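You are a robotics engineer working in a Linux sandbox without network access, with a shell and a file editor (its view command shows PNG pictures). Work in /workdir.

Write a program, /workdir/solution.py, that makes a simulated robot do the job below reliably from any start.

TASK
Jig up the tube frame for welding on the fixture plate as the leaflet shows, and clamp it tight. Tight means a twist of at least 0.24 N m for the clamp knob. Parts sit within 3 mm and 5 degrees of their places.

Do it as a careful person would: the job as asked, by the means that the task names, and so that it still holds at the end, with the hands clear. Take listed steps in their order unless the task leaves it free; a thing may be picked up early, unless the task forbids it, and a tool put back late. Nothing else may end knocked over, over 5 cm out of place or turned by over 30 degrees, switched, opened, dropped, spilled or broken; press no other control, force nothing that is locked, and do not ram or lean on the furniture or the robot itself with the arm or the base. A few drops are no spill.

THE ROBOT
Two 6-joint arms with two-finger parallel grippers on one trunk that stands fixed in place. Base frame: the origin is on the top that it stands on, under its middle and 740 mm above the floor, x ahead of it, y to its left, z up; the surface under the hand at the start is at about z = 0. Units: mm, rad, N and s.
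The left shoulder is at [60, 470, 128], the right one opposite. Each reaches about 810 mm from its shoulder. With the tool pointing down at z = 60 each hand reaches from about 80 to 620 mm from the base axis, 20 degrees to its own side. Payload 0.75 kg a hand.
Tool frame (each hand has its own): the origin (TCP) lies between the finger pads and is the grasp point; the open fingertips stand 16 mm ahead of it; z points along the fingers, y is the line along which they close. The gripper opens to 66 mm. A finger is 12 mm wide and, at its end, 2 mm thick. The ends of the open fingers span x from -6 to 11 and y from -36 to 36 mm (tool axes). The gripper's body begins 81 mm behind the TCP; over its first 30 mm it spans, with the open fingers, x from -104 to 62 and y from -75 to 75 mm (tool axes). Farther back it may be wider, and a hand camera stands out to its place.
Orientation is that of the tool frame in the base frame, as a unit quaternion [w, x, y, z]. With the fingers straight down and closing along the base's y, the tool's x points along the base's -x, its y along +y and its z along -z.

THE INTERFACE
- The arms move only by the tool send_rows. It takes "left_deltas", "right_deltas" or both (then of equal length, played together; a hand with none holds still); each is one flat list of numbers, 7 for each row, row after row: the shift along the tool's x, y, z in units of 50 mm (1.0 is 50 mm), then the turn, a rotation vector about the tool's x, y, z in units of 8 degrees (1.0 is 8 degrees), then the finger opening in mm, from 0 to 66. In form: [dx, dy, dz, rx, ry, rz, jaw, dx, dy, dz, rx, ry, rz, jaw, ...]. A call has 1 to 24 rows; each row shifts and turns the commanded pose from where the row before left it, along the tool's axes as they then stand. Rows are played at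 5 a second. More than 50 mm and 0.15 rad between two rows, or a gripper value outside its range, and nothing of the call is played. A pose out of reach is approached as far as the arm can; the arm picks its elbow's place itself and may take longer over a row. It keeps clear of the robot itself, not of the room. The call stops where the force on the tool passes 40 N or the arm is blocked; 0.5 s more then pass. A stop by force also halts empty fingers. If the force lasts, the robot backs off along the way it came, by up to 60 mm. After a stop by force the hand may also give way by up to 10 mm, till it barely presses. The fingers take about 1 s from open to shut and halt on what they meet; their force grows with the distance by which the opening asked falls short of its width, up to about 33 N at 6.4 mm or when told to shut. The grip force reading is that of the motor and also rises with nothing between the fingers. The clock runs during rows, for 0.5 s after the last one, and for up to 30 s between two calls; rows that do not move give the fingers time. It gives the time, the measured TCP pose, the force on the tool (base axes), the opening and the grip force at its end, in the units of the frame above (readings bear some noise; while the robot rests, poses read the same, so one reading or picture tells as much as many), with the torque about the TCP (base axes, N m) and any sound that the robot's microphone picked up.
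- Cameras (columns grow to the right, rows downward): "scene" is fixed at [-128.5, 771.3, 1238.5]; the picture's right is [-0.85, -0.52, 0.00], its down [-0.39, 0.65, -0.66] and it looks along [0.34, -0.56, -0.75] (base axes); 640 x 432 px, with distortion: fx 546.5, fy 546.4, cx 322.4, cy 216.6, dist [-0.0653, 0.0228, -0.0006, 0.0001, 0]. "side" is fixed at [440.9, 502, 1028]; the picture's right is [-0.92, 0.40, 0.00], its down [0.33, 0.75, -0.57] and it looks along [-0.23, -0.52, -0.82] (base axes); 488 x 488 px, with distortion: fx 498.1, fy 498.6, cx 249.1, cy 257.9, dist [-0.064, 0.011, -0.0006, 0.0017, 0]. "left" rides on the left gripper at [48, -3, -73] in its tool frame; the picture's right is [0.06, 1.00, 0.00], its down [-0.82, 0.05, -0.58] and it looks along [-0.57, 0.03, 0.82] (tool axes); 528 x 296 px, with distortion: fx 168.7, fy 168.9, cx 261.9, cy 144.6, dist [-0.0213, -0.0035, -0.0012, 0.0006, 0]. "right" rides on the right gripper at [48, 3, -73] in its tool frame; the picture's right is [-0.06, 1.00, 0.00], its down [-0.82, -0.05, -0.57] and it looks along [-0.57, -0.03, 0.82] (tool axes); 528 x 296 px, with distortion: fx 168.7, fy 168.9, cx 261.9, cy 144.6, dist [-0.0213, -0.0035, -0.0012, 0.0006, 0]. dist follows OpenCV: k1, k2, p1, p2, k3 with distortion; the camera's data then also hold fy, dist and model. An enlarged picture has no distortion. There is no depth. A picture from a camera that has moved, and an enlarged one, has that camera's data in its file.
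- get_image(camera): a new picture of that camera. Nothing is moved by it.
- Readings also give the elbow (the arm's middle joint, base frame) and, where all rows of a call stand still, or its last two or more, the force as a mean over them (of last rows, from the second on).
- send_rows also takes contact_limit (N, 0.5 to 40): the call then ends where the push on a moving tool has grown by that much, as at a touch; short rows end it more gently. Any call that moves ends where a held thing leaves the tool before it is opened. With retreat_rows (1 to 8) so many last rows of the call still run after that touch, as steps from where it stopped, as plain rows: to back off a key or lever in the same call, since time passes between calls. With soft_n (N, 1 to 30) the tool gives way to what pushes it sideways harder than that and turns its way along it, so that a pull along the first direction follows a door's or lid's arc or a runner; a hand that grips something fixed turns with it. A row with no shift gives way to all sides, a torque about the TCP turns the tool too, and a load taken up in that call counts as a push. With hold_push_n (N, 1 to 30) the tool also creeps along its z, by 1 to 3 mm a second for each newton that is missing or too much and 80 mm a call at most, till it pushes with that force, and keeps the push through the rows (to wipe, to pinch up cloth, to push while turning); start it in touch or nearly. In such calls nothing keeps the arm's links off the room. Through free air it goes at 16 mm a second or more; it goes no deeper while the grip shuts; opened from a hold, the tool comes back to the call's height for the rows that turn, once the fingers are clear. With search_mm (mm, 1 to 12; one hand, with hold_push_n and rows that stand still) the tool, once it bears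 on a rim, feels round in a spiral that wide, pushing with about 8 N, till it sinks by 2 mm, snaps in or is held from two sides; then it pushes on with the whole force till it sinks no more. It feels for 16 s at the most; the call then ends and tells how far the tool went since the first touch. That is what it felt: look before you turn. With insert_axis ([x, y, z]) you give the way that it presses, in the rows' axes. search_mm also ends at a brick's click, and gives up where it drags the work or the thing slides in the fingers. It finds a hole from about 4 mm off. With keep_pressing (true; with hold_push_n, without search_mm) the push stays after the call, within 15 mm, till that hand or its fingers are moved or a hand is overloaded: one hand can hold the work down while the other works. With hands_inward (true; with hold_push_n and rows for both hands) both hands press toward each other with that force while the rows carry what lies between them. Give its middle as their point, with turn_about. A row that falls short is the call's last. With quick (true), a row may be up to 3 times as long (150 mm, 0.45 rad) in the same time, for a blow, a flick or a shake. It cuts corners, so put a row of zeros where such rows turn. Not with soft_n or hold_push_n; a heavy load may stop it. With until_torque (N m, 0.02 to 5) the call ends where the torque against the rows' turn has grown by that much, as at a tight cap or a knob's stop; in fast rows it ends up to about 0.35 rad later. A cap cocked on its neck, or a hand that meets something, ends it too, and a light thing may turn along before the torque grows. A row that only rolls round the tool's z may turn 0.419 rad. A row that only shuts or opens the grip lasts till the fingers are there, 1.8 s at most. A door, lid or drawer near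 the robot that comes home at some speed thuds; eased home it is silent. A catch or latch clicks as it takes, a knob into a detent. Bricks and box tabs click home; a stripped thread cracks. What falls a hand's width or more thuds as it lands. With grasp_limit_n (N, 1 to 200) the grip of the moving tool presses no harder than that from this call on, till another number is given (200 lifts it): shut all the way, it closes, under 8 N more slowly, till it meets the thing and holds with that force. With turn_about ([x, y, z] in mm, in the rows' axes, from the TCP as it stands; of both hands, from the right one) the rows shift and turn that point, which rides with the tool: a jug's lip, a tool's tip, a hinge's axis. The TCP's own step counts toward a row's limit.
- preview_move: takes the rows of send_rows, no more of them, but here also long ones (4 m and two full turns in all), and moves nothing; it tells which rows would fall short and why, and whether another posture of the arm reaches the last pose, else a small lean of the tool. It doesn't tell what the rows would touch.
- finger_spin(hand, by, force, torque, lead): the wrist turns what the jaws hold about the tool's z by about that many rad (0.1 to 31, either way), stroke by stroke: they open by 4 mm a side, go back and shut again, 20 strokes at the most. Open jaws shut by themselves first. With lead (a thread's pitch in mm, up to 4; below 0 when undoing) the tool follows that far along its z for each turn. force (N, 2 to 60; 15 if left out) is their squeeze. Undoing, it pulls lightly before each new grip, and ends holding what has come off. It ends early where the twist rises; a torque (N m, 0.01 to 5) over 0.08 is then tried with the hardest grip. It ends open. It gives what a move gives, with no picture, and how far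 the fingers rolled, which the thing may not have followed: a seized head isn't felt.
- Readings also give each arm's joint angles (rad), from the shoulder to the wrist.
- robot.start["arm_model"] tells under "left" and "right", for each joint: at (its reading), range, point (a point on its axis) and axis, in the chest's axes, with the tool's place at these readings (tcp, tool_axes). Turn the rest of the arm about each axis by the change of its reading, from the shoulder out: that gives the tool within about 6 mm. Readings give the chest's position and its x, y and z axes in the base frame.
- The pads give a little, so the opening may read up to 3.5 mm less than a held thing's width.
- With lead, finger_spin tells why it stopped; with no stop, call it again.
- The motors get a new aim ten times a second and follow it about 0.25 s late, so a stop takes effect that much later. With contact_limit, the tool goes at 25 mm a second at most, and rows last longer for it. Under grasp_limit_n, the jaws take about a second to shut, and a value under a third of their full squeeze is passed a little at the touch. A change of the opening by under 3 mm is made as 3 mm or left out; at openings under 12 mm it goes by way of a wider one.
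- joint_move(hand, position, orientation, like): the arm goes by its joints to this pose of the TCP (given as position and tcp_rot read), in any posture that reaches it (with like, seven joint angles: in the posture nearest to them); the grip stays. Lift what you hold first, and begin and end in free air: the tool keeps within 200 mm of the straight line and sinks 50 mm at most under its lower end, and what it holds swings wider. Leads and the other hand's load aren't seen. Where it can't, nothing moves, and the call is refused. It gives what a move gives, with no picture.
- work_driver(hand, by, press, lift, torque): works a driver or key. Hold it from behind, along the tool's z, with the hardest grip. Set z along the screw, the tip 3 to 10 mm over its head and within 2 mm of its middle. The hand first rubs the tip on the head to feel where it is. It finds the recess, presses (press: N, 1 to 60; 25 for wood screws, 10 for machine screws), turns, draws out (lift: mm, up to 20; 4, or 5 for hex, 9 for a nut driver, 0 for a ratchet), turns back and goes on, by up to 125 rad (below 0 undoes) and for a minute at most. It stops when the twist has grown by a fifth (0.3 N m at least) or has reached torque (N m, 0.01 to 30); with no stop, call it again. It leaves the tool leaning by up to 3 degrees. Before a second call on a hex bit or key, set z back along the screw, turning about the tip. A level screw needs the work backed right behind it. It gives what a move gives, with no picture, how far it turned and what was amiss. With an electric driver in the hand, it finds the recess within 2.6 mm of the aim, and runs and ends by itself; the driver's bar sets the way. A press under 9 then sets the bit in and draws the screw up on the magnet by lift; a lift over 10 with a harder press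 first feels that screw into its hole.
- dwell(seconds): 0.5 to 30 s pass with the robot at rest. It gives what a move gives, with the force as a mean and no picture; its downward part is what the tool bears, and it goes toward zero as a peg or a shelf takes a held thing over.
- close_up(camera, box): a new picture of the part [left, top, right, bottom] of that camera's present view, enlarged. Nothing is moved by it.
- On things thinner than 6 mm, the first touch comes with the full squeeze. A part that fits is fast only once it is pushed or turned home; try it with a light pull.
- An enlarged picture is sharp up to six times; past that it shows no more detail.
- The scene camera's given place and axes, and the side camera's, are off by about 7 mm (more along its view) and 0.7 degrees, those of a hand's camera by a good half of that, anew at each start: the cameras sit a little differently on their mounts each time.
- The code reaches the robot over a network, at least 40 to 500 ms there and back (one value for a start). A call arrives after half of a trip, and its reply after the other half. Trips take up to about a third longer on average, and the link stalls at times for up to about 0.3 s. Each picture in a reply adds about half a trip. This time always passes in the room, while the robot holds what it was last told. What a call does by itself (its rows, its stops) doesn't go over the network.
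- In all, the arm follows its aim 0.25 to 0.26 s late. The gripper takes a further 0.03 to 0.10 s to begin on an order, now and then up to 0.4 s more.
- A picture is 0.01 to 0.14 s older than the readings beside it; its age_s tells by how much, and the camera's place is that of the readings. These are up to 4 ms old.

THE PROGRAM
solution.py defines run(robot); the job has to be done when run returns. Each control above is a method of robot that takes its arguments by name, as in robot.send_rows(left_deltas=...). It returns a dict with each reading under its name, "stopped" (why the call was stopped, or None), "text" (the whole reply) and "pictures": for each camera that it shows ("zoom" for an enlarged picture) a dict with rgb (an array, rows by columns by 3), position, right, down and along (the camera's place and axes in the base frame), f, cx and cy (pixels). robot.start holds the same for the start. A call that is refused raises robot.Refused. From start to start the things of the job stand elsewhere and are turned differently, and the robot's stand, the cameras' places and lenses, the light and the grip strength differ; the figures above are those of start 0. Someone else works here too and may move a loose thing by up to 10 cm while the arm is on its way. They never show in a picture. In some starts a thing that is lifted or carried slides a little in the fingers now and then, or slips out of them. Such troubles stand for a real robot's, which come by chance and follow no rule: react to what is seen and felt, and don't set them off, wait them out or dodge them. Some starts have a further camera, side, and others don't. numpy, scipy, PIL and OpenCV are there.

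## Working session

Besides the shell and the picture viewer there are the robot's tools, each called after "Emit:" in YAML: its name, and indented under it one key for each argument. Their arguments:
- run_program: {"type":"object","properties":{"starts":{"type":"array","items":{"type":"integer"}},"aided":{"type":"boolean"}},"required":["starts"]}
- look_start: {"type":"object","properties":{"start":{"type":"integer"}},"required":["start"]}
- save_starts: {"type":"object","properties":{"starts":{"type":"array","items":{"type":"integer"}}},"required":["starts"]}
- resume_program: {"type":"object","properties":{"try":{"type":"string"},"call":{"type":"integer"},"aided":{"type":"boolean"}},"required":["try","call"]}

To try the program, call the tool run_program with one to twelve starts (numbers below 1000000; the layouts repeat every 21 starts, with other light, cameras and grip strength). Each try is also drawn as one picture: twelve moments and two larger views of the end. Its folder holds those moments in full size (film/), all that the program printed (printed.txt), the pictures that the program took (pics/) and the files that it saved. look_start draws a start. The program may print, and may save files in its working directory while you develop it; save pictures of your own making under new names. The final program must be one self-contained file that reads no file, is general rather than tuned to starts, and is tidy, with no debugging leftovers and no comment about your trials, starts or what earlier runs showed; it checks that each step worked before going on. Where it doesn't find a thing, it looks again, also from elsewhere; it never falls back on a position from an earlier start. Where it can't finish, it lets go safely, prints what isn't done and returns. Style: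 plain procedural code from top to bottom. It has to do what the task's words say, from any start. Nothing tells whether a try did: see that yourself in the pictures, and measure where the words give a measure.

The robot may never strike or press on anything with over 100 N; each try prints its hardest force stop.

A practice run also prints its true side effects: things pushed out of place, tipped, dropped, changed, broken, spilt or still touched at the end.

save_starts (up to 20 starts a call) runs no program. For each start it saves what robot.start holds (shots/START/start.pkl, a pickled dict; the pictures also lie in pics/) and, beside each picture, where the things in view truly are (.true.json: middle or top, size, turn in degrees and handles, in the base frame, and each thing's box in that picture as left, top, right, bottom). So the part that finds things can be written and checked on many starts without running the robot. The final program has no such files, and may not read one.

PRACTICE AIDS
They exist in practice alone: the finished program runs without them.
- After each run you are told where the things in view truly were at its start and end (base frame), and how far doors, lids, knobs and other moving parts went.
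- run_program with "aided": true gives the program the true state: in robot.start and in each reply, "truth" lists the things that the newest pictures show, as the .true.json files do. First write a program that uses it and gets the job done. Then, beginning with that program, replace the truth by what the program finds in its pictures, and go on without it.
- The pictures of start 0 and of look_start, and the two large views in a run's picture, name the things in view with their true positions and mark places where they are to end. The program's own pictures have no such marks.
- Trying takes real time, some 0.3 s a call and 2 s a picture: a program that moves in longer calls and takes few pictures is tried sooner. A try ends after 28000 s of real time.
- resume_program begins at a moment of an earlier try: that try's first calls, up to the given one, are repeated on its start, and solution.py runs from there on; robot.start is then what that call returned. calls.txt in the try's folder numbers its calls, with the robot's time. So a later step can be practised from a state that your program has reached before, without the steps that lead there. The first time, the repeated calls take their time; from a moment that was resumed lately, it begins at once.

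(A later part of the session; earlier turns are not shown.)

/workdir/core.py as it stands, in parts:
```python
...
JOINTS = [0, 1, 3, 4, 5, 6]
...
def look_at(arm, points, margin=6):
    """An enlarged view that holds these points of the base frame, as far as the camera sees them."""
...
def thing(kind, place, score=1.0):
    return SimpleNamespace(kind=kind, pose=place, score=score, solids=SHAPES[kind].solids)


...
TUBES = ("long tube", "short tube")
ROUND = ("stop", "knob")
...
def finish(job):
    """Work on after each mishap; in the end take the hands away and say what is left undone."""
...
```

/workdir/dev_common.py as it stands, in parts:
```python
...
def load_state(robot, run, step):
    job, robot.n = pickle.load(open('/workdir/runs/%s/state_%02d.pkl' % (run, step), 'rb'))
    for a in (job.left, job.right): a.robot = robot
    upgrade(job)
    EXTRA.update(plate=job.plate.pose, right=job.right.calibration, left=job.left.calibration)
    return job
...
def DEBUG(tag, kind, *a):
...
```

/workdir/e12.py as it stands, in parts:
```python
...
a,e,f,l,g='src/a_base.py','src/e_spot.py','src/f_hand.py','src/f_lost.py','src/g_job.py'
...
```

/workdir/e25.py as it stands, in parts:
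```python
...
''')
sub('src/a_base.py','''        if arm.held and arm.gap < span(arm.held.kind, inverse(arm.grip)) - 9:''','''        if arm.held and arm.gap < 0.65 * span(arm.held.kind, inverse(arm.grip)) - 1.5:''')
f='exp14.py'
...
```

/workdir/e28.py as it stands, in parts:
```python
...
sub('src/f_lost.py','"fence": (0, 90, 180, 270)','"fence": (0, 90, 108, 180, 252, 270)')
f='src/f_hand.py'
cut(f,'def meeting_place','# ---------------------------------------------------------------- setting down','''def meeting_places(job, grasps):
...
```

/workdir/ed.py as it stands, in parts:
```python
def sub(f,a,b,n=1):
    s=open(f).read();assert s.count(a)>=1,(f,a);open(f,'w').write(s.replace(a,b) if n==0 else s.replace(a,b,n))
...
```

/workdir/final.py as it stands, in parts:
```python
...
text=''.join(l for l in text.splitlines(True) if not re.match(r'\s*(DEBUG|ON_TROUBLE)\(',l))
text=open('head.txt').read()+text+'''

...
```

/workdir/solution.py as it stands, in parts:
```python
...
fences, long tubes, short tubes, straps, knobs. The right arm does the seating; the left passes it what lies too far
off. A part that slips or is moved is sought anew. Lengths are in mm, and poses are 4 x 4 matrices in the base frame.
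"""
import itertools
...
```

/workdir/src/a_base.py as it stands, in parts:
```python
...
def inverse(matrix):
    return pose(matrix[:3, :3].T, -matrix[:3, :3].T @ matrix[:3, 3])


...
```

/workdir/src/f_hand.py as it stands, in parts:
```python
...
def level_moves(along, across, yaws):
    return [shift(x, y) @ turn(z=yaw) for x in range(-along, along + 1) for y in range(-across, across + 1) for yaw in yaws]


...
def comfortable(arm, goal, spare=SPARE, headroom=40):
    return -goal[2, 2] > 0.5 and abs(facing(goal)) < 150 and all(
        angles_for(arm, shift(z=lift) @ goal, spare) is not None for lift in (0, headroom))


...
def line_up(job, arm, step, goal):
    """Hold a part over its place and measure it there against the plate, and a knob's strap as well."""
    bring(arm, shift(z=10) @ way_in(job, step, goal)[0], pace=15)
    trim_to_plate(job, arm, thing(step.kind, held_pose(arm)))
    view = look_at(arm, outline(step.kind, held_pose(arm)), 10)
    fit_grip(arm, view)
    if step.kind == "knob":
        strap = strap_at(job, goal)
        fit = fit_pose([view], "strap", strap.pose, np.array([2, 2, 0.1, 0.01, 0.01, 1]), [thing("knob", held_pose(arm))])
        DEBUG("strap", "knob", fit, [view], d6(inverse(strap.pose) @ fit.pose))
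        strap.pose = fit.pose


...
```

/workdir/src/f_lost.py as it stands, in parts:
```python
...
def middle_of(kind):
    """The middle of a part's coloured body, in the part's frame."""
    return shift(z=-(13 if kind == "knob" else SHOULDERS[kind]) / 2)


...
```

```bash
cd /workdir; cat src/f_lost.py src/g_job.py
```

```text
# ---------------------------------------------------------------- looking for a part that may lie in any pose

# The tilt of a round part that lies on its side, and the height of its coloured body's middle then.
LYING = {"stop": (90, 12), "knob": (76, 17.5)}


def evidence(job, view, kind, point, reach, known):
    """How much each ray that passes near a point speaks for a part that is not among the known, laid onto the bench:
    one layer for its coloured body and, of a knob, one for its steel shaft."""
    eye = view.pose[:3, 3]
    half = min(1.5 * (reach + SIZES[kind][0] + 40), 400)
    grain = max(1, half / 150)
    corner = (eye + (point - eye) * eye[2] / (eye[2] - point[2]))[:2] - half
    (top, bare), (_, new), (_, off_plate) = [from_above(view, corner, (2 * half, 2 * half), 0, grain, screens) for screens in (
        known, [other for other in known if other.kind == kind], [job.plate])]
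    like = likeness(top, view.white, kind)
    if kind in TUBES:
        bright, plate = np.log(top[..., 1] + 0.002), bare & ~off_plate
        ground = np.where(plate, bright, np.median(bright[plate]) if plate.any() else 0)
        ground = cv2.resize(ndimage.median_filter(ground[::5, ::5], int(18 / grain)), bright.shape)
        like *= np.where(off_plate, bright > np.median(bright) - 1.3, np.clip(3 * (bright - ground) - 1, 0, 1))
        new = bare = bare & ~ndimage.maximum_filter(cv2.blur(like * bare, (int(70 / grain),) * 2) > 0.7, int(90 / grain))
    layers = [like * new - (1 - like) * (bare + 0.1) * (0.25 if kind == "stop" else 1)]
    if kind == "knob":
        steel = likeness(top, view.white, "short tube")
        layers.append(0.6 * bare * (steel - cv2.blur(steel, (int(40 / grain),) * 2)))
    return SimpleNamespace(eye=eye, corner=corner, grain=grain,
                           layers=[cv2.GaussianBlur(layer.astype(np.float32), (0, 0), 1) for layer in layers])


def agreement(maps, kind, guesses):
    """How much of the evidence a part would cover, for guesses at its middle, its turn and its tilt."""
    turns, total = Rotation.from_euler("ZY", guesses[:, 3:], degrees=True).as_matrix().swapaxes(1, 2), 0
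    for seen in maps:
        for skin, layer in zip(SHAPES[kind].skins, seen.layers):
            rays = (skin[:, :3] - middle_of(kind)[:3, 3]) @ turns + guesses[:, None, :3] - seen.eye
            stretch = -seen.eye[2] / rays[..., 2]
            areas = np.maximum(0, -(skin[:, 3:] @ turns * rays).sum(2)) / np.linalg.norm(rays, axis=2) * stretch ** 2
            cells = (seen.eye[:2] + rays[..., :2] * stretch[..., None] - seen.corner) / seen.grain
            total += (areas * sample(layer, cells[..., ::-1])).sum(1) / (np.linalg.norm(skin[:, 3:], axis=1).sum() / 4)
    return total / len(maps)


def middle_of(kind):
    """The middle of a part's coloured body, in the part's frame."""
    return shift(z=-(13 if kind == "knob" else SHOULDERS[kind]) / 2)


def posed(kind, middle, yaw, pitch, roll=0):
    return shift(*middle) @ turn(z=yaw) @ turn(y=pitch) @ turn(x=roll) @ inverse(middle_of(kind))


def rough_pose(job, views, kind, point, reach, known):
    """The middle, turn and tilt of a part that the colours show within reach of a point, or None.
    Random guesses are improved step by step."""
    random, maps = np.random.default_rng(0), [evidence(job, view, kind, point, reach, known) for view in views]
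    middles = []
    for seen in maps:
        cells = random.permutation(np.argwhere(seen.layers[0] > 0.5).repeat(10, axis=0))[:9000]
        feet = np.c_[cells * seen.grain + seen.corner, np.zeros(len(cells))]
        middles += [middle for middle in feet + (seen.eye - feet) * random.uniform(5, 75, (len(feet), 1)) / seen.eye[2]
                    if np.hypot(*(middle - point)[:2]) < reach and on_bench(job, kind, middle)]
    if not middles:
        return None
    middles = random.permutation(middles)[:3000]
    guesses = np.c_[middles, random.uniform(-90, 90, (len(middles), 2)) * [1, 2 * (kind in ROUND)]]
    scores = agreement(maps, kind, guesses)
    guesses, scores = guesses[np.argsort(-scores)[:40]], -np.sort(-scores)[:40]
    for size in np.geomspace(8, 0.5, 120):
        steps = random.normal(0, size, guesses.shape) * (random.random(guesses.shape) < 0.5)
        tried = guesses + steps * np.r_[1, 1, 1, np.full(2, 57 / SIZES[kind][0])]
        tried[:, 2] = np.clip(tried[:, 2], 4, 85)
        gained = agreement(maps, kind, tried)
        guesses[gained > scores], scores = tried[gained > scores], np.maximum(scores, gained)
    return guesses[scores.argmax()] if scores.max() > 0.2 else None


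def merit(fit):
    """The edge points that a fit has found, less a part of those that it has missed."""
    return fit.count * (1 - 0.4 * (1 - fit.share) / (fit.share + 1e-6))


def exact_pose(job, views, kind, guess):
    """The fit of a part's edges near a rough guess; of a round part, every direction is tried."""
    middle, (yaw, pitch) = guess[:3], guess[3:]
    if kind in ROUND:
        starts = [posed(kind, middle + [0, 0, up], 0, pitch) for pitch in (0, 180) for up in (0, -6, 6, 12)]
        starts += [posed(kind, middle + [0, 0, up], yaw, pitch + more) for up in (0, -4, -8, -12) for more in (-12, -6, 0, 6, 12)]
        starts += [posed(kind, middle, yaw, pitch) for pitch in (25, 52, LYING[kind][0], 120) for yaw in range(0, 360, 20)]
    else:
        starts = [posed(kind, middle + [0, 0, up], yaw, wrap(tilt, 180), roll) for tilt in (0, pitch) for up in (-4, 0, 4, 8)
                  for roll in range(0, {"fence": 360, "strap": 180}.get(kind, 1), 18)]
    others = standing_over(job, thing(kind, starts[0]))
    spread = np.array([4, 4, 4, 0.01 if kind in TUBES else 10, 10, 0.01 if kind == "stop" else 5])
    moves = [turn(z=spin) for spin in range(0, 60, 10)] if kind in ROUND else level_moves(8, 2, [0])
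    about, coarse, fine = middle_of(kind), (5, 4, 3, 2, 1.2), (3, 2, 1.5, 1, 0.7, 0.6)
    fits = [fit_pose(views, kind, start if kind == "stop" else search_shift(views, kind, start, moves, others), spread, others,
                     coarse, about=about) for start in starts]
    best = max((fit_pose(views, kind, fit.pose, spread, others, fine, about=about)
                for fit in sorted(fits, key=merit)[-10:]), key=merit)
    for jolt in np.random.default_rng(0).normal(0, 0.4, (40, 6)) * spread:
        start = best.pose @ about @ shift(*jolt[:3]) @ turn(*jolt[3:]) @ inverse(about)
        best = max(best, fit_pose(views, kind, start, spread, others, fine, about=about), key=merit)
    return best


def look_round(job, kind, guess):
    """Views from three sides of the place where a part is guessed to be."""
    point = guess[:3]
    arm, views = job.right if point[1] < 50 else job.left, []
    take_turn(job, arm)
    arm.trim = np.eye(4)
    yaws = [0] * (kind in ROUND) + [wrap(guess[3] + 60, 180) + 30 - back for back in (0, 180)] + [0, 90, -90]
    for yaw, (pitch, aside) in itertools.product(yaws, ((22, 0), (-15, 70), (-15, -70), (5, 90), (5, -90), (0, 0))):
        goal = vantage(arm, carry(shift(*point) @ turn(z=yaw), [0, aside, 0]), yaw, pitch, max(225 - point[2], 170))
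        if goal is not None and len(views) < 3 and abs(yaw) < 150 and all(
                np.linalg.norm(miss(goal @ arm.mount, view.pose)[:3]) > 75 for view in views):
            travel(job, arm, goal, OPEN)
            views.append(look_at(arm, point + (SIZES[kind][0] + 50) * circle(1, 0, count=8)[:, :3]))
    return views


def pin_down(job, kind, guess, known):
    """The part that closer looks find near a guess, or None."""
    for _ in range(2):
        views, point = look_round(job, kind, guess), guess[:3]
        guess = rough_pose(job, views, kind, point, 50 + SIZES[kind][0] / 2, known) if len(views) > 1 else None
        if guess is None:
            return None
        if np.linalg.norm(guess[:2] - point[:2]) < 25:
            break
    fit = exact_pose(job, views, kind, guess)
    place = fit.pose @ middle_of(kind)
    DEBUG("pin", kind, fit, views, place[:3, 3], place[2, :3] * 57, heading(place))
    if kind == "strap" and place[2, 2] < 0:
        place = place @ turn(x=180)
    if upright(place) and abs(place[2, 0]) * SIZES[kind][0] < 3:
        place = shift(*place[:3, 3]) @ turn(z=heading(place))
    return thing(kind, place @ inverse(middle_of(kind))) if fit.share > (0.5 if kind in TUBES else 0.38) and fit.count > 90 else None


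def hunt(job, kind, near):
    """Seek a part that may lie anywhere and anyhow, first round the point where it was last."""
    job.loose = [other for other in without(job.loose, job.astray) if other.score > 0 or other.kind != kind]
    job.astray = None
    name, across = ("right", 90) if near[1] < 50 else ("left", -90)
    mistaken = [thing("stop", job.plate.pose @ shift(*bush)) for bush in HOLES[BUSHES]]
    for name, point, yaw in [(name, near[:2], 0), (name, near[:2], across)] + strips_from(near):
        view = survey(job, getattr(job, name), point, yaw)
        for _ in range(3 if view else 0):
            guess = rough_pose(job, [view], kind, np.r_[point, 30], 300, job.loose + job.placed + mistaken)
            if guess is None:
                break
            part = pin_down(job, kind, guess, job.loose + job.placed)
            if part:
                job.astray = part
                note(job, view, np.array(point), 200, TUBES + ("strap",))
                job.loose.append(part)
                return part
            mistaken.append(thing(kind, posed(kind, guess[:3], *guess[3:])))
    raise Trouble("no %s was found" % kind)


# ---------------------------------------------------------------- the job

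PUSH = 2.5
MISHAPS = 12


def straight_down(*heights):
    return [(0, 0, z, 0, 0) for z in heights + (-PUSH,)]


# The ways into the seats. Each row gives the place of the part's leading end along, across and above its seat (mm),
# then the part's tilt and turn about that end (degrees). A tube passes one obstacle at a time and leans on it to
# gain room for the next; a knob first goes through the hole of its strap.
PINNED, LAID_ON, SCREWED = straight_down(16.5, 9, 2), straight_down(2.5), straight_down(37, 31.5, 22, 12, 3)
BETWEEN_FENCES = [(-4, -2, 19, 8, 0), (-4, -2, 10, 8, 0), (-4, -0.3, 10, 8, -1.2), (-4, -0.3, 2, 8, -1.2),
                  (3, 0.5, 2, 8, 0.8), (2.5, 0.5, 1, 0, 0.8), (0, 0, -PUSH, 0, 0)]
AT_FENCE = [(-3, 2.5, 28, 6, 0), (-3, 2.5, 16, 6, 0), (2, 2.5, 16, 6, 0), (1.5, 2.5, 14, 0, 0), (0, 2.5, 6, 0, 0),
            (0, -2.5, 2, 0, 0), (0, -2, -PUSH, 0, 0)]
BETWEEN_STOPS = [(-3, 2.2, 28, 6, 2), (-3, 2.2, 16, 6, 2), (2, 2.2, 16, 6, 2), (1.5, 2.2, 14, 0, 2), (0, 0, 6, 0, 0),
                 (0, 0, -PUSH, 0, 0)]

# The leaflet's steps: each part with the place of its top on the plate, its turn and its way in.
STEPS = [SimpleNamespace(kind=kind, place=shift(x, y, z) @ turn(z=yaw), way=way) for kind, x, y, z, yaw, way in [
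    ("stop", 100, 75, 20, 0, PINNED), ("stop", -100, 75, 20, 0, PINNED), ("stop", -50, 25, 20, 0, PINNED),
    ("stop", 50, -25, 20, 0, PINNED), ("stop", 100, -75, 20, 0, PINNED), ("stop", -100, -75, 20, 0, PINNED),
    ("fence", 0, 125, 13, 0, PINNED), ("fence", 0, -125, 13, 0, PINNED),
    ("long tube", 75, 0, 25, -90, BETWEEN_FENCES), ("long tube", -75, 0, 25, 90, BETWEEN_FENCES),
    ("short tube", 0, -100, 25, 0, AT_FENCE), ("short tube", 0, 0, 25, 0, BETWEEN_STOPS),
    ("short tube", 0, 100, 25, 180, AT_FENCE),
    ("strap", 0, 75, 35, 0, LAID_ON), ("strap", 0, -75, 35, 0, LAID_ON),
    ("knob", 0, 75, 68, 0, SCREWED), ("knob", 0, -75, 68, 0, SCREWED)]]


def rest_places(job, part, steep=False):
    """Poses in which a part can be laid down, the roomiest first: a stop between the holes of the plate, anything
    else on the bench between the arms. A round part that is let go steep, head down, tips onto its side."""
    kind, others, places = part.kind, without(job.loose + job.placed, part), []
    if kind == "stop":
        spots = carry(job.plate.pose, list(itertools.product(range(-75, 76, 50), range(-100, 101, 50), [0])))
    else:
        spots, others = list(itertools.product(range(190, 421, 20), range(-20, 141, 10), [0])), others + job.fixed
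    rests = [shift(z=HEIGHTS[kind]) @ turn(z=yaw) for yaw in {"stop": [0], "knob": []}.get(kind, [0, 25, -25])]
    if kind in ROUND:
        tilt, height = (115, LYING[kind][1] + 2) if steep else LYING[kind]
        rests = rests * (not steep) + [posed(kind, (0, 0, height), yaw, tilt) for yaw in (0, 180, 90, -90)]
    for (x, y, z), rest in itertools.product(spots, rests):
        room = room_among(others, carry(shift(x, y) @ rest, part_points(kind)) * [1, 1, 0] + [0, 0, z + 8])
        if room > 4:
            cost = 0.02 * np.hypot(x - 260, 3 * y) + 2 * abs(rest[1, 0]) - min(room, 50 if kind in ROUND else 18)
            places.append((cost, shift(x, y, z) @ rest))
    unlike = []
    for _, place in sorted(places, key=lambda pair: pair[0]):
        if all(np.abs((place - other)[:3] * [99, 99, 99, 1]).max() > 35 for other in unlike):
            unlike.append(place)
    return unlike[:20]


def lay_down(job, arm, place):
    part = arm.held
    travel(job, arm, shift(z=25) @ place @ inverse(arm.grip))
    bring(arm, shift(z=5) @ place, pace=10)
    bring(arm, shift(z=-3) @ place, pace=4, learn=False)
    part.pose = shift(*miss(held_pose(arm), place)[:2]) @ place
    let_go(job, arm)
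    job.loose.append(part)
    job.astray = None


def lay_out(job, part, goal):
    """Move a part to a place on the bench from which the right arm can take it to its goal. Gives whether there was a way."""
    go_home(job)
    later = SimpleNamespace(**{**vars(job), "loose": without(job.loose, part)})
    arms = sorted((job.right, job.left), key=lambda arm: abs(arm.points[0][1] - part.pose[1, 3]))
    for steep in (False, True) if part.pose[2, 2] < -0.5 else (False,):
        for place, arm in itertools.product(rest_places(job, part, steep), arms):
            if plan_grasp(job, arm, part, place) and (steep or plan_grasp(later, job.right, thing(part.kind, place), goal)):
                lay_down(job, arm, pick_up(job, arm, part, place))
                return True
    return False


def put_aside(job, arm):
    """Lay down what a hand holds: on a free place of the bench, or else on what lies under it."""
    spin = np.degrees(np.arctan2(arm.grip[1, 0], arm.grip[1, 1]))
    for rest, end in itertools.product(rest_places(job, arm.held), (spin, spin + 180)):
        tool = rest @ turn(z=end) @ inverse(arm.grip)
        if comfortable(arm, tool) and room_for_fingers(job, span(arm.held.kind, inverse(arm.grip)), tool)[0] > 0:
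            return lay_down(job, arm, rest @ turn(z=end))
    try:
        play(arm, steps_to(arm.aim, shift(z=-outline(arm.held.kind, held_pose(arm))[:, 2].min()) @ arm.aim, 5), contact_limit=8)
    except Trouble:
        anchor(arm)
    if arm.held:
        arm.held.pose = held_pose(arm)
        let_go(job, arm)


def free_hands(job):
    """After a mishap, get both hands empty and clear of everything."""
    for arm in sorted((job.right, job.left), key=lambda arm: bool(arm.held)):
        if not arm.held and arm.jaw < arm.gap - 5:
            play(arm, [arm.aim], jaw=min(OPEN, arm.gap + 10))
            move(arm, within_reach(arm, where(arm) @ shift(z=-30)), pace=10, learn=False)
        if where(arm)[2, 3] < 140:
            lift_off(arm)
        anchor(arm)
        if arm.held:
            put_aside(job, arm)


def locate(job, kind, goal):
    """The part to use next: one that has gone astray or lies on its side comes before any other."""
    job.astray = job.astray or next((part for part in job.loose if part.kind == kind and not upright(part.pose)), None)
    near = (job.astray.pose if job.astray else goal)[:3, 3]
    return not job.astray and find(job, kind, near) or hunt(job, kind, near)


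def ready_to_take(job, part, goal):
    """Whether the right arm can take a part straight to its goal. A tube is gripped true only when it lies on the bench."""
    take_turn(job, job.right)
    return (part.kind not in TUBES or upright(part.pose) and part.pose[2, 3] < 31) and plan_grasp(job, job.right, part, goal)


def fetch(job, part, goal):
    """Get a part into the right hand so that it can be seated; one that is hemmed in waits until its like are gone.
    Gives the part and its goal, turned to suit the grip."""
    kind = part.kind
    if toppled(part):
        set_upright(job, part)
        return part, goal
    for _ in range(4):
        if ready_to_take(job, part, goal):
            return part, pick_up(job, job.right, part, goal)
        if lay_out(job, part, goal):
            part = part if upright(part.pose) else locate(job, kind, goal)
        else:
            spare = [other for other in without(job.loose, part) if other.kind == kind and upright(other.pose)]
            if not spare:
                break
            part, job.astray = spare[0], None
    job.astray = part
    raise Trouble("there is no way to take the " + kind)


def put_in_place(job, step):
    """Fetch a part, seat it and see that it sits."""
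    arm, kind, goal = job.right, step.kind, job.plate.pose @ step.place
    part = locate(job, kind, goal)
    if in_place(kind, part.pose, goal):
        job.loose = without(job.loose, part)
    else:
        part, end = fetch(job, part, goal)
        seat(job, arm, step, end)
        part.pose, grasp = end, inverse(arm.grip)
        DEBUG("seated", kind, d6(inverse(end) @ held_pose(arm)))
        let_go(job, arm)
        if not sits(job, arm, part, end, grasp):
            raise Trouble("the %s does not sit" % kind)
    part.step, part.tight, job.astray = step, False, None
    job.placed.append(part)


def inspect(job):
    """See that the tubes and straps that lie unclamped on top are still in their places."""
    take_turn(job, job.right)
    kinds = ("strap",) if any(part.kind == "strap" for part in job.placed) else TUBES
    held_by_knobs = [strap_at(job, part.pose) for part in job.placed if part.kind == "knob"]
    for part in [part for part in job.placed if part.kind in kinds and all(part is not strap for strap in held_by_knobs)]:
        goal = job.plate.pose @ part.step.place
        if not sits(job, job.right, part, goal, grasp_of(part.kind, 0, 0, 180 * (abs(heading(goal)) > 135))):
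            job.placed, job.astray = without(job.placed, part), part
            raise Trouble("a %s has shifted" % part.kind)
    job.shaken = False


def set_up(job):
    """Calibrate both arms on the plate and take stock of the bench."""
    move(job.left, HOME["left"])
    job.plate = job.plate or find_plate(job.right)
    job.fixed = [job.plate]
    for arm in (job.right, job.left):
        take_turn(job, arm)
        calibrate(arm, job.plate)
        if arm is job.right:
            arm.wall = find_wall(arm)
        for name, point, yaw in STRIPS[:6]:
            view = name == arm.name and survey(job, arm, point, yaw)
            if view:
                note(job, view, np.array(point), 330)
    job.fixed += rack_under(job.loose)
    job.ready = True


def steps_left(job):
    return [step for step in STEPS if all(part.step is not step for part in job.placed)]


def slack_knobs(job):
    return [part for part in job.placed if part.kind == "knob" and not part.tight]


def work(job):
    """Do all that is left of the job."""
    free_hands(job)
    if not job.ready:
        set_up(job)
    while steps_left(job) or slack_knobs(job):
        if job.shaken and not job.astray:
            inspect(job)
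        if slack_knobs(job):
            tighten(job, job.right, slack_knobs(job)[0])
        else:
            put_in_place(job, steps_left(job)[0])


def finish(job):
    """Work on after each mishap; in the end take the hands away and say what is left undone."""
    for _ in range(MISHAPS):
        try:
            work(job)
            break
        except Trouble as trouble:
            print("Mishap: %s." % trouble)
            ON_TROUBLE(job, trouble)
            job.shaken = job.shaken or bool(job.astray)
            job.failed, job.trying = [] if job.trying is None else job.failed + [job.trying], None
    for _ in range(3):
        try:
            free_hands(job)
            go_home(job)
            break
        except Trouble as trouble:
            print("Mishap while leaving: %s." % trouble)
    undone = ["place a " + step.kind for step in steps_left(job)] + ["tighten a knob" for _ in slack_knobs(job)]
    print("Not done: %s." % ", ".join(undone) if undone else "The frame is jigged up and clamped.")


def new_job(robot):
    return SimpleNamespace(left=make_arm(robot, "left"), right=make_arm(robot, "right"), plate=None,
                           fixed=[], loose=[], placed=[], astray=None, trying=None, failed=[], shaken=False, ready=False)
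```

```bash
cd /workdir; cat dev_common.py; cat exp14.py; cat rep.sh; cat ed.py; for n in 229 1031 1048 1141 1624; do sed -n ${n}p solution.py; done; grep -n "STATE" runs/044_start19/notes.txt | tail -5; for s in 7 11 12 16 19; do grep "STATE 60" runs/039_start$s/notes.txt; done
```

```text
import pickle, time
np.set_printoptions(suppress=True, linewidth=200, precision=2)
LOG = []; CALLS = []; TAG = ['']
def d6(T): return six_of(T)*[1,1,1,57.3,57.3,57.3]
KIND={'round stop':'stop','fence bar':'fence','clamp strap':'strap','clamp knob':'knob','long tube':'long tube','short tube':'short tube'}
def truth_things(T):
    T=T['things'] if isinstance(T,dict) else T
    return [thing(KIND[t['name']],shift(*t['centre'][:2],t['foot_top_z'][1])@turn(z=t['yaw']+(90 if t['name']=='fence bar' else 0))) for t in T if t['name'] in KIND]
def keep(name, view, **k):
    d = dict(vars(view)); d['image'] = np.round(view.image**(1/2.2)*255).astype(np.uint8); d.update(k); d['name'] = name; d['call']=len(CALLS)
    LOG.append(d)
_play, _look = play, look
def play(arm, aims, jaw=None, **o):
    try: r = _play(arm, aims, jaw, **o)
    except Trouble as t:
        DEBUG('TROUBLE', arm.name, str(t)[:90], where(arm)[:3, 3], arm.gap, 'rows %d' % len(aims), np.array(arm.robot.last.get(arm.name+'_force',[0])), np.array(arm.robot.last.get(arm.name+'_moment',[0]))*10, arm.robot.said[arm.robot.said.find("out of reach")-60:][:330] if "out of reach" in arm.robot.said else "".replace('\n',' ')); raise
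    CALLS.append(dict(tag=TAG[0], arm=arm.name, aim=aims[-1], n=len(aims), angles=arm.angles, true=where(arm), o=o, lag=arm.lag.copy(), r={k: v for k, v in r.items() if k not in ('pictures', 'truth')}))
    return r
def look(arm, box=None):
    v = _look(arm, box); keep(TAG[0], v, arm=arm.name, tool=where(arm), truth=arm.robot.last.get('truth'), n=arm.robot.n); return v
EXTRA = {}
class Counting:
    def __init__(s, robot): s.r = robot; s.n = 0; s.start = robot.start; s.Refused = robot.Refused
    def __getattr__(s, name):
        def call(**k):
            s.n += 1
            s.last = getattr(s.r, name)(**k)
            if name=='send_rows': s.said = s.last['text']
            return s.last
        return call
def save_state(job, step):
    robot = job.right.robot
    for a in (job.left, job.right): a.robot = None
    for p in job.placed: p.number=[s is p.step for s in STEPS].index(True)
    pickle.dump((job, robot.n), open('state_%02d.pkl' % step, 'wb'))
    for a in (job.left, job.right): a.robot = robot
    EXTRA.update(plate=job.plate.pose, right=job.right.calibration, left=job.left.calibration)
    DEBUG('STATE', str(step), 'call %d' % robot.n)
def upgrade(job):
    for t in job.loose+job.placed+[job.plate]: t.solids=SHAPES[t.kind].solids
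    if not hasattr(job,'fixed'):
        job.fixed=[job.plate]+rack_under(job.loose);job.astray=None;job.shaken=False;job.ready=True
        for k,p in enumerate(job.placed): p.number=k;p.tight=True
    for p in job.placed: p.step=STEPS[p.number]
    if len(job.fixed)==2: job.fixed+=[thing('sleeve',p.pose) for p in job.loose if p.kind=='knob' and upright(p.pose)]
    if not hasattr(job,'failed'):
        job.failed=[];job.trying=None;job.left.wall=shift(y=-700);job.right.wall=shift(400,job.right.wall)@turn(z=heading(job.plate.pose))
def load_state(robot, run, step):
    job, robot.n = pickle.load(open('/workdir/runs/%s/state_%02d.pkl' % (run, step), 'rb'))
    for a in (job.left, job.right): a.robot = robot
    upgrade(job)
    EXTRA.update(plate=job.plate.pose, right=job.right.calibration, left=job.left.calibration)
    return job
_put=put_in_place;SAVED=set();UNTIL=[99]
def put_in_place(job,step):
    k=[s is step for s in STEPS].index(True);TAG[0]=step.kind
    if k>=UNTIL[0]: print('until');raise Halt
    if k not in SAVED:
        SAVED.add(k);save_state(job,k)
        if k==0 and len(job.loose)!=17: print(len(job.loose),'found')
    _put(job,step)
def run(robot):
    try:
        experiment(Counting(robot))
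    except Halt: pass
    except Exception as e:
        import traceback; print('CRASH', traceback.format_exc()[-120:] if isinstance(e, Trouble) else traceback.format_exc()[-400:])
    finally:
        pickle.dump({'log': LOG, 'extra': robot.start, 'calls': CALLS, 'more': EXTRA}, open('log.pkl', 'wb'))
VERB = {'examine','grasp','grip','trim','lower','wiggle','seated','sits'}
NOTES = []
def DEBUG(tag, kind, *a):
    s = ''
    for x in a:
        if isinstance(x, SimpleNamespace): s += ' sh%.2f n%d' % (x.share, x.count); LOG[-1].setdefault('fits', []).append((kind, x.pose))
        elif isinstance(x, list): s += ' #%d' % (len(LOG) - 1)
        elif isinstance(x, np.ndarray): s += ' [' + ' '.join('%.1f' % e for e in x) + ']'
        else: s += ' %.1f' % x if isinstance(x, float) else ' %s' % x
    NOTES.append('%d %s %s%s' % (len(CALLS), tag, kind, s))
    open('notes.txt', 'a').write(NOTES[-1] + '\n')

class Halt(BaseException): pass
TR=[50]
def ON_TROUBLE(job, trouble):
    DEBUG('FAIL', TAG[0], str(trouble)[:80], 'call %d' % job.right.robot.n)
    if job.ready: save_state(job, TR[0]);TR[0]+=1
    r = job.right.robot.close_up(camera='scene', box=[200, 70, 540, 300]); v = view_of(r['pictures']['zoom']); keep('scene', v, truth=r.get('truth'))

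DROP={'on':None,'rng':np.random.default_rng(1)}
_play2=play
def play(arm, aims, jaw=None, **o):
    if DROP['on'] and arm.held and len(aims)>=7 and np.linalg.norm(aims[-1][:2,3]-aims[0][:2,3])>70 and DROP['on'](arm):
        i=int(DROP['rng'].integers(2,min(8,len(aims)-3)));rows=[]
        for k,aim in enumerate(aims[:i+2][:24]):
            step=six_of(inverse(arm.aim)@aim);arm.aim=aim
            rows+=[*(step[:3]/50),*(np.degrees(step[3:])/8),0 if k<min(i,22) else arm.gap+12]
        take_reading(arm,arm.robot.send_rows(**{arm.name+'_deltas':[float(v) for v in rows]}))
        DEBUG('DROPPED',arm.held.kind,held_pose(arm)[:3,3])
        return _play2(arm,[arm.aim]*2,0)
    return _play2(arm,aims,jaw,**o)
_on=ON_TROUBLE;SAME={}
def ON_TROUBLE(job, trouble):
    _on(job,trouble);k=len(job.placed);SAME[k]=SAME.get(k,0)+1
    if SAME[k]>=6: print('stuck');raise Halt
def drop_on_way(job,arm,step,end,i):
    global play
    rec=[];keep_=play
    play=lambda a,aims,jaw=None,**o:rec.extend(aims)
    try: travel(job,arm,within_reach(arm,shift(z=28+step.way[0][2])@end@inverse(arm.grip)))
    finally: play=keep_
    rows=[]
    for j,aim in enumerate(rec[:i+2]):
        s=six_of(inverse(arm.aim)@aim);arm.aim=aim
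        rows+=[*(s[:3]/50),*(np.degrees(s[3:])/8),0 if j<i else arm.gap+8]
    take_reading(arm,arm.robot.send_rows(right_deltas=[float(v) for v in rows]))
    DEBUG('DROPPED',arm.held.kind,held_pose(arm)[:3,3],i)
    arm.held.pose=held_pose(arm);arm.held=None;arm.jaw=arm.gap
    play(arm,[arm.aim])
    raise Trouble('dropped')
def experiment(robot):
    run,k0,k,n,seed,top,*rest=open('/workdir/resume.txt').read().split()
    job=load_state(robot,run,int(k0));rng=np.random.default_rng(int(seed));step=STEPS[int(k)];kind=step.kind;arm=job.right
    goal=job.plate.pose@step.place;TAG[0]=kind;job.shaken=False
    last=job.astray.pose[:3,3] if job.astray else None
    for trial in range(int(n)):
        dropped=bool(rest) and trial==0;bad=0;t0=robot.n
        while True:
            try:
                if arm.held and not dropped: dropped=True;drop_on_way(job,arm,step,again,int(rng.integers(0,int(top)+1)))
                free_hands(job)
                if not dropped and not job.astray:
                    parts=[p for p in job.loose if p.kind==kind];part=parts[rng.integers(len(parts))];home=part.pose
                else: part=hunt(job,kind,last)
                part,end=fetch(job,part,goal)
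                if not dropped: dropped=True;drop_on_way(job,arm,step,end,int(rng.integers(0,int(top)+1)))
                break
            except Trouble as t:
                ON_TROUBLE0(job,t);bad+=1;last=job.astray.pose[:3,3] if job.astray else last
                job.failed, job.trying = [] if job.trying is None else job.failed + [job.trying], None
                if bad>=5: print('stuck',trial,t);return
        print('ok',trial,bad,robot.n-t0,end='; ')
        if rest and trial==0: return
        try:
            spin=np.degrees(np.arctan2(arm.grip[1,0],arm.grip[1,1]))
            ends=[home@turn(z=e) for e in range(0,360,15 if kind in ROUND else 180)]
            ends=[e for e in ends if comfortable(arm,e@inverse(arm.grip),SPARE/3,55) and room_for_fingers(job,2*SIZES[kind][1],e@inverse(arm.grip))[0]>0 and clear_of_body(arm,e@inverse(arm.grip),SPARE)]
            if not ends: put_aside(job,arm);print('aside',end=' ');continue
            e=min(ends,key=lambda e:abs(facing(e@inverse(arm.grip))-60));h=LIFTS[kind]
            travel(job,arm,shift(*rng.normal(0,2,2),h)@e@inverse(arm.grip));again=end
        except Trouble as t:
            print('back',t);return
ON_TROUBLE0=_on
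grep -E "DROPPED|FAIL|pin |STATE [0-9] |STATE 1|TROUBLE" runs/$1/notes.txt | grep -v "slipped out" | cut -c1-${2:-130} | head -${3:-70}
def sub(f,a,b,n=1):
    s=open(f).read();assert s.count(a)>=1,(f,a);open(f,'w').write(s.replace(a,b) if n==0 else s.replace(a,b,n))
def cut(f,a,b,new):
    s=open(f).read();i=s.index(a);j=s.index(b,i+1) if b else len(s);open(f,'w').write(s[:i]+new+s[j:])
    return {arm.name + "_deltas": [float(value) for step in steps for value in (*step[:3] / 50, *np.degrees(step[3:]) / 8, arm.jaw)]}
    return [look_at(arm, points[distances < distances.min() + (45 if kind not in ROUND else 90)], 12)] + [wide] * (kind not in ROUND)
        moves = {"stop": level_moves(6, 6, [0]), "knob": level_moves(11, 11, range(0, 60, 6))}.get(kind) or level_moves(24, 6, range(-2, 3))
        if not comfortable(arm, tool, spare) or any(np.abs((tool - failed)[:3] * [60, 60, 60, 1]).max() < 9 for failed in job.failed):
    return thing(kind, place @ inverse(middle_of(kind))) if fit.share > (0.5 if kind in TUBES else 0.38) and fit.count > 90 else None
6:7 STATE 50 call 502
9:11 STATE 51 call 513
12:28 STATE 52 call 551
15:33 STATE 53 call 562
18:50 STATE 54 call 600
102 STATE 60 call 177
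104 STATE 60 call 177
108 STATE 60 call 181
104 STATE 60 call 174
109 STATE 60 call 185
```

```bash
cd /workdir; cat > e30.py <<'EOF'
from ed import *
sub('src/a_base.py','''    return {arm.name + "_deltas": [float(value) for step in steps for value in (*step[:3] / 50, *np.degrees(step[3:]) / 8, arm.jaw)]}
''','''    rows = [(*step[:3] / 50, *np.degrees(step[3:]) / 8, arm.jaw) for step in steps]
    return {arm.name + "_deltas": np.ravel(rows).tolist()}
''')
sub('src/f_hand.py','''    return [look_at(arm, points[distances < distances.min() + (45 if kind not in ROUND else 90)], 12)] + [wide] * (kind not in ROUND)
''','''    if kind in ROUND:
        return [look_at(arm, points, 12)]
    return [look_at(arm, points[distances < distances.min() + 45], 12), wide]
''')
sub('src/f_hand.py','''        moves = {"stop": level_moves(6, 6, [0]), "knob": level_moves(11, 11, range(0, 60, 6))}.get(kind) or level_moves(24, 6, range(-2, 3))
''','''        moves = level_moves(*{"stop": (6, 6, [0]), "knob": (11, 11, range(0, 60, 6))}.get(kind, (24, 6, range(-2, 3))))
''')
sub('src/f_hand.py','''        if not comfortable(arm, tool, spare) or any(np.abs((tool - failed)[:3] * [60, 60, 60, 1]).max() < 9 for failed in job.failed):
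            continue
''','''        tried = any(np.abs((tool - failed)[:3] * [60, 60, 60, 1]).max() < 9 for failed in job.failed)
        if tried or not comfortable(arm, tool, spare):
            continue
''')
sub('src/f_lost.py','''    return thing(kind, place @ inverse(middle_of(kind))) if fit.share > (0.5 if kind in TUBES else 0.38) and fit.count > 90 else None
''','''    sure = fit.share > (0.5 if kind in TUBES else 0.38) and fit.count > 90
    return thing(kind, place @ inverse(middle_of(kind))) if sure else None
''')
sub('src/g_job.py','''        except Trouble as trouble:
            print("Mishap: %s." % trouble)''','''        except Exception as trouble:
            print("Mishap: %s." % trouble)''')
sub('src/g_job.py','''        except Trouble as trouble:
            print("Mishap while leaving''','''        except Exception as trouble:
            print("Mishap while leaving''')
sub('dev_common.py','''    DEBUG('FAIL', TAG[0]''','''    if not isinstance(trouble,Trouble):
        import traceback; print('CRASH', traceback.format_exc()[-600:])
    DEBUG('FAIL', TAG[0]''')
sub('head.txt','''off. A part that slips or is moved is sought anew. Lengths are in mm, and poses are 4 x 4 matrices in the base frame.
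''','''off. A part that slips or is moved is sought anew, and a bar that has toppled is righted from hand to hand.
Lengths are in mm, and poses are 4 x 4 matrices in the base frame.
''')
EOF
python3 e30.py; python3 final.py; echo "044_start19 51 17" > resume.txt; ./build.sh exp7.py; cat runs/044_start19/notes.txt | cut -c1-150 | head -30
```

```text
unused ['run'] twice set()
1896 lines; longer than 130: []
1 examine knob sh0.82 n105 #1
5 grasp knob [0.2 1.0 -1.2 -0.3 0.2 -0.2] 34.7 pitch 35 yaw -120
5 grip knob sh0.39 n41 #2 [0.6 -0.6 0.1 0.0 -0.0 0.0] / 0.39 0.39
6 DROPPED knob [201.9 -532.4 173.2] 0
7 FAIL knob dropped call 502
7 STATE 50 call 502
10 pin knob sh0.62 n243 #6 [263.7 -578.6 2.0] [0.1 -0.4 -57.0] 149.1
11 FAIL knob there is no way to take the knob call 513
11 STATE 51 call 513
14 pin knob sh0.29 n105 #10 [260.1 -564.7 11.6] [-54.9 -2.1 15.3] 131.5
28 FAIL knob no knob was found call 551
28 STATE 52 call 551
32 pin knob sh0.55 n205 #27 [263.5 -578.8 3.8] [0.4 -0.3 -57.0] 151.6
33 FAIL knob there is no way to take the knob call 562
33 STATE 53 call 562
36 pin knob sh0.29 n104 #31 [267.4 -568.0 6.3] [-32.5 44.0 -16.0] -166.7
50 FAIL knob no knob was found call 600
50 STATE 54 call 600
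```

Emit:
resume_program:
  try: "044_start19"
  call: 513

```text
start 19: the program ran to its end; ended at 1616 s after 358 calls; force stops 0; side effects: none; picture: runs/047_start19/film.png
truly, at the start (base frame, mm): round stop middle [377.0, -400.0, 23.0], turned -87.0 degrees; round stop middle [379.0, -457.0, 23.0], turned -87.0 degrees; round stop middle [382.0, -514.0, 23.0], turned -87.0 degrees; round stop middle [432.0, -398.0, 23.0], turned -87.0 degrees; round stop middle [434.0, -455.0, 23.0], turned -87.0 degrees; round stop middle [437.0, -512.0, 23.0], turned -87.0 degrees; fence bar middle [257.0, -406.0, 20.0], turned -87.0 degrees; fence bar middle [260.0, -463.0, 20.0], turned -87.0 degrees; long tube middle [295.0, -5.0, 13.0], turned 0.0 degrees; long tube middle [270.0, 49.0, 13.0], turned 6.0 degrees; short tube middle [232.0, 111.0, 13.0], turned -8.0 degrees; short tube middle [454.0, 138.0, 13.0], turned 27.0 degrees; short tube middle [342.0, 213.0, 13.0], turned 4.0 degrees; clamp strap middle [456.0, -24.0, 5.0], turned -87.0 degrees; clamp strap middle [474.0, -214.0, 5.0], turned -90.0 degrees; clamp knob middle [217.0, -528.0, 41.0], turned -87.0 degrees
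truly, at the end (base frame, mm): round stop middle [200.0, -125.0, 35.0], turned -88.0 degrees; round stop middle [250.0, -175.0, 35.0], turned -88.0 degrees; round stop middle [200.0, -275.0, 35.0], turned -88.0 degrees; round stop middle [400.0, -125.0, 35.0], turned -88.0 degrees; round stop middle [350.0, -225.0, 35.0], turned -88.0 degrees; round stop middle [400.0, -275.0, 35.0], turned -88.0 degrees; fence bar middle [300.0, -75.0, 32.0], turned -90.0 degrees; fence bar middle [300.0, -325.0, 32.0], turned -90.0 degrees; long tube middle [376.0, -199.0, 45.0], turned 90.0 degrees; long tube middle [225.0, -200.0, 45.0], turned 90.0 degrees; short tube middle [301.0, -301.0, 45.0], turned 0.0 degrees; short tube middle [301.0, -199.0, 45.0], turned 0.0 degrees; short tube middle [302.0, -99.0, 45.0], turned 0.0 degrees; clamp strap middle [300.0, -125.0, 62.0], turned 0.0 degrees; clamp strap middle [300.0, -275.0, 62.0], turned 180.0 degrees; clamp knob middle [300.0, -275.0, 60.0], turned -31.0 degrees
Mishap: no knob was found.
Mishap: the knob is not where it was.
The frame is jigged up and clamped.
```

```bash
cd /workdir; cut -c1-160 runs/047_start19/notes.txt | grep -v -E "bring|twist|trim" | head -60
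```

```text
0 STATE 15 call 515
3 pin knob sh0.30 n115 #2 [258.4 -568.4 -1.0] [-0.7 -0.2 -57.0] 179.6
17 FAIL knob no knob was found call 550
17 STATE 50 call 550
39 examine knob sh0.62 n80 #32
43 grasp knob [-0.0 0.2 -1.0 -0.3 0.0 -0.3] 34.7 pitch 35 yaw -90
43 grip knob sh0.72 n66 #33 [0.5 -0.7 0.3 -0.0 0.1 0.1] / 0.72 0.72
46 grip knob sh0.83 n151 #35 [0.2 -0.5 0.4 0.1 0.0 -0.2] / 0.83 0.83
46 strap knob sh0.89 n171 #35 [-0.1 -0.6 -0.1 0.0 0.0 0.2]
52 seated knob [0.3 0.8 0.8 0.2 -0.1 0.2]
56 measure knob sh0.71 n91 #37 [0.5 -0.2 0.5 0.4 0.3 -1.3] [0.5 74.8 68.5]
60 measure knob sh0.76 n91 #38 [-0.5 -0.2 0.4 0.2 0.1 0.1] [0.1 74.6 68.4]
65 measure knob sh0.74 n86 #39 [-0.1 -0.1 -1.1 0.2 -0.0 41.5] [0.0 74.5 67.3]
70 measure knob sh0.73 n83 #40 [0.2 -0.3 -1.1 0.2 0.0 27.5] [0.3 74.3 66.3]
75 measure knob sh0.78 n91 #41 [-0.2 0.3 -1.0 0.3 0.1 12.6] [0.1 74.5 65.2]
80 measure knob sh0.74 n89 #42 [0.0 -0.0 -1.0 0.2 0.2 -0.6] [0.1 74.5 64.2]
85 measure knob sh0.74 n87 #43 [0.1 -0.0 -0.9 0.3 -0.0 44.3] [0.2 74.5 63.3]
93 STATE 16 call 663
120 pin knob sh0.41 n162 #68 [255.9 -574.4 16.6] [-1.5 -0.5 -57.0] 122.3
122 examine knob sh0.19 n39 #70
122 FAIL knob the knob is not where it was call 724
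122 STATE 51 call 724
126 pin knob sh0.55 n214 #74 [262.9 -577.6 4.7] [2.2 0.8 -57.0] 152.5
128 examine knob sh0.44 n90 #76
132 grasp knob [0.1 0.4 -0.8 -0.3 0.1 0.1] 8.2 pitch 130 yaw -113
132 grip knob sh0.37 n52 #77 [-0.6 -0.2 -0.1 -0.0 -0.0 0.0] / 0.37 0.37
143 pin knob sh0.57 n338 #81 [268.9 14.9 18.0] [53.3 14.6 14.0] -51.1
145 examine knob sh0.73 n147 #83
150 grasp knob [-0.5 -0.7 -1.0 0.2 -0.1 -0.1] 33.8 pitch 90 yaw -3
150 grip knob sh0.75 n130 #84 [0.6 0.1 -0.1 -0.0 -0.1 -0.1] / 0.75 0.75
162 pin knob sh0.68 n425 #88 [253.0 8.7 20.2] [53.8 14.0 12.7] 40.7
163 examine knob sh0.84 n127 #90
167 grasp knob [0.1 -0.4 -1.2 0.3 0.0 0.2] 33.8 pitch 42 yaw 90
167 grip knob sh0.39 n36 #91 [-0.1 0.2 -0.0 -0.0 -0.0 -0.0] / 0.39 0.39
170 SLID knob sh0.75 n69 #93 [-1.6 0.1 1.5 0.0 -0.6 -0.1] / 0.44 0.75
170 strap knob sh0.60 n3 #93 [-0.0 0.1 -0.0 -0.0 0.0 0.1]
173 grip knob sh0.73 n66 #95 [-0.1 0.4 -0.1 0.0 0.0 -0.1] / 0.73 0.74
173 strap knob sh0.47 n9 #95 [1.5 -0.2 0.0 -0.0 -0.0 0.1]
179 seated knob [0.2 -0.4 -0.0 -0.0 0.0 0.3]
183 measure knob sh0.62 n70 #97 [-0.0 -0.5 0.2 -0.0 0.0 1.6] [0.5 -75.2 68.2]
187 measure knob sh0.77 n88 #98 [-0.3 0.8 -0.2 0.2 -0.3 -0.1] [-0.4 -75.3 67.8]
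192 measure knob sh0.79 n92 #99 [0.1 -0.0 -1.1 0.4 0.2 0.2] [-0.3 -75.3 66.7]
197 measure knob sh0.78 n93 #100 [0.2 0.0 -1.0 0.3 0.0 44.0] [-0.1 -75.3 65.7]
202 measure knob sh0.76 n88 #101 [-0.3 0.0 -1.2 0.3 0.0 27.5] [-0.4 -75.2 64.5]
207 measure knob sh0.79 n90 #102 [0.1 0.1 -1.1 0.3 0.1 12.3] [-0.3 -75.2 63.5]
212 measure knob sh0.78 n90 #103 [-0.1 -0.3 -1.0 0.4 -0.0 54.6] [-0.4 -75.4 62.5]
```

View /workdir/runs/047_start19/film.png

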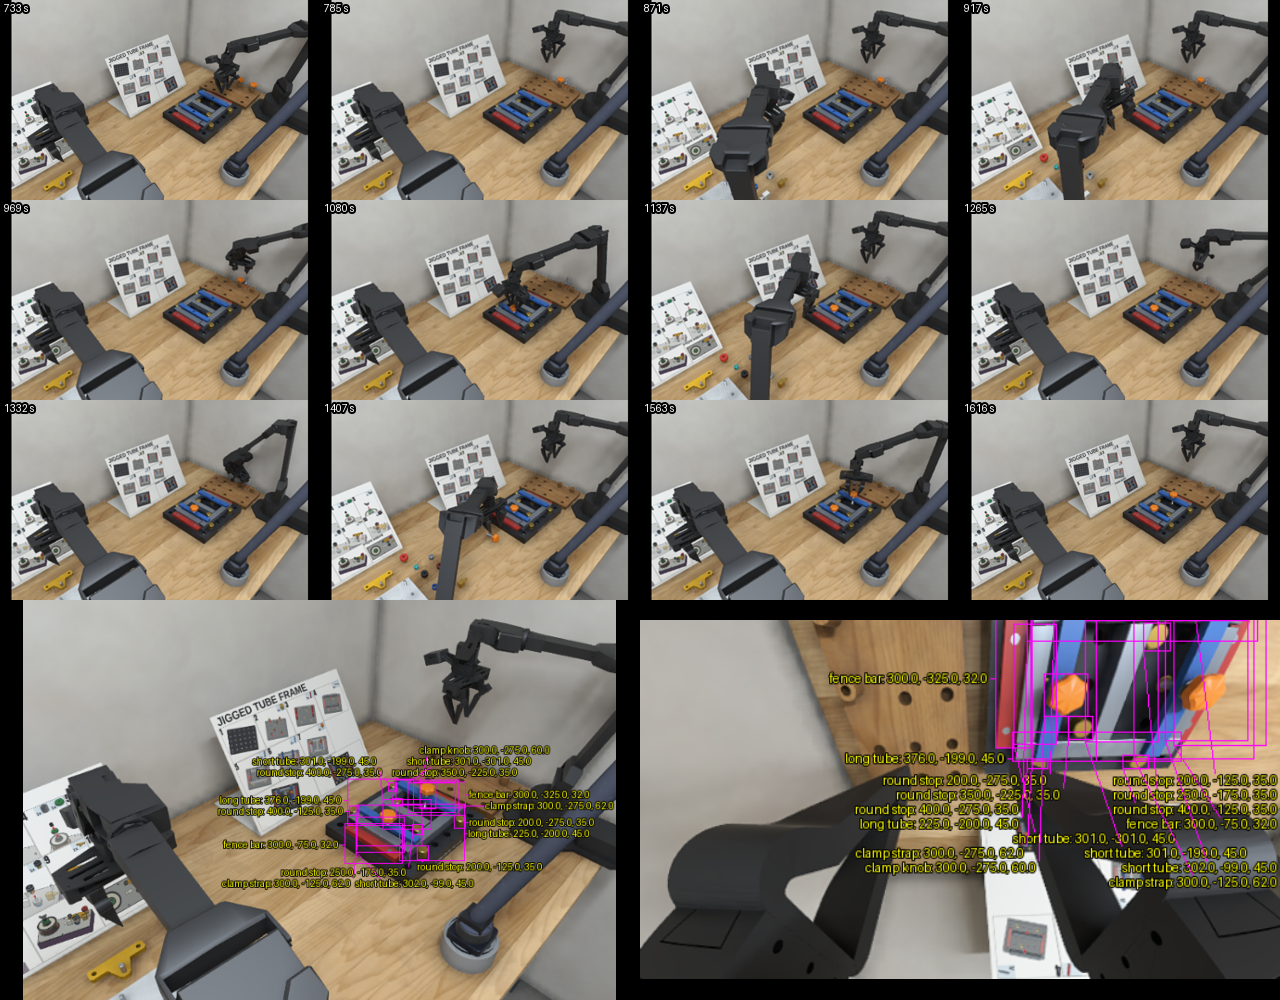

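```bash
cd /workdir; cat > e31.py <<'EOF'
from ed import *
sub('src/f_hand.py','''        strap.pose = fit.pose
''','''        strap.pose = fit.pose if fit.count > 25 else strap.pose
''')
EOF
python3 e31.py
cat > exp15.py <<'EOF'
def experiment(robot):
    global MISHAPS
    lines=[l.split() for l in open('/workdir/resume.txt').read().strip().split('\n')]
    def gap(l):
        job=load_state(robot,l[0],int(l[1]))
        return sum(np.abs(getattr(job,n).angles-np.array(robot.start[n+'_joint angles'])[JOINTS]).sum() for n in ('left','right'))
    run,k0,*rest=min(lines,key=gap)
    job=load_state(robot,run,int(k0));print(run)
    if rest: UNTIL[0]=int(rest[0])
    MISHAPS=40
    finish(job)
EOF
printf "039_start7 60 17\n039_start11 60 17\n039_start12 60 17\n039_start16 60 17\n039_start19 60 17\n" > resume.txt; ./build.sh exp15.py; for s in 7 11 12; do echo == $s; grep -E "DROP|LAND|land" runs/039_start$s/notes.txt | cut -c1-120 | head; done; cat exp13.py | head -40
```

```text
== 7
== 11
== 12
def experiment(robot):
    global play
    job=new_job(robot);set_up(job);arm=job.right;rng=np.random.default_rng(int(abs(job.plate.pose[0,3])*1000));out=[]
    for k in (15,16,6,7,0,1,2,3,4,5):
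        step=STEPS[k];goal=job.plate.pose@step.place
        parts=[p for p in job.loose if p.kind==step.kind]
        if not parts: continue
        part=min(parts,key=lambda p:np.linalg.norm(p.pose[:2,3]-goal[:2,3]))
        try:
            end=pick_up(job,arm,part,goal);rec=[];keep_=play
            play=lambda a,aims,jaw=None,**o:rec.extend(aims)
            travel(job,arm,within_reach(arm,shift(z=28+step.way[0][2])@end@inverse(arm.grip)));play=keep_
            i=int(rng.integers(0,6));rows=[]
            for j,aim in enumerate(rec[:i+2]):
                s=six_of(inverse(arm.aim)@aim);arm.aim=aim
                rows+=[*(s[:3]/50),*(np.degrees(s[3:])/8),0 if j<i else arm.gap+12]
            take_reading(arm,robot.send_rows(right_deltas=[float(v) for v in rows]));arm.held=None;arm.jaw=50
            play(arm,[shift(z=d)@arm.aim for d in (20,40,40,40,40,40)]);out.append((step.kind,i))
        except Trouble as t:
            print(step.kind,t);job.loose=without(job.loose,part);arm.held=None;free_hands(job)
        job.astray=None;job.failed=[]
    go_home(job);travel(job,arm,hand_pose((300,-300,300)))
    robot.dwell(seconds=10)
    v=survey(job,arm,(330,-430),90);T=robot.last['truth'];EXTRA['truth']=T;save_state(job,60)
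    print(' '.join('%s%d'%(a[0],b) for a,b in out))
    print('; '.join('%s %d %d %d t%d'%(t['name'].split()[-1 if 'fence' not in t['name'] else 0],*t['centre'],t['tilt']) for t in T if t['name'] in ('round stop','fence bar','clamp knob')))
```

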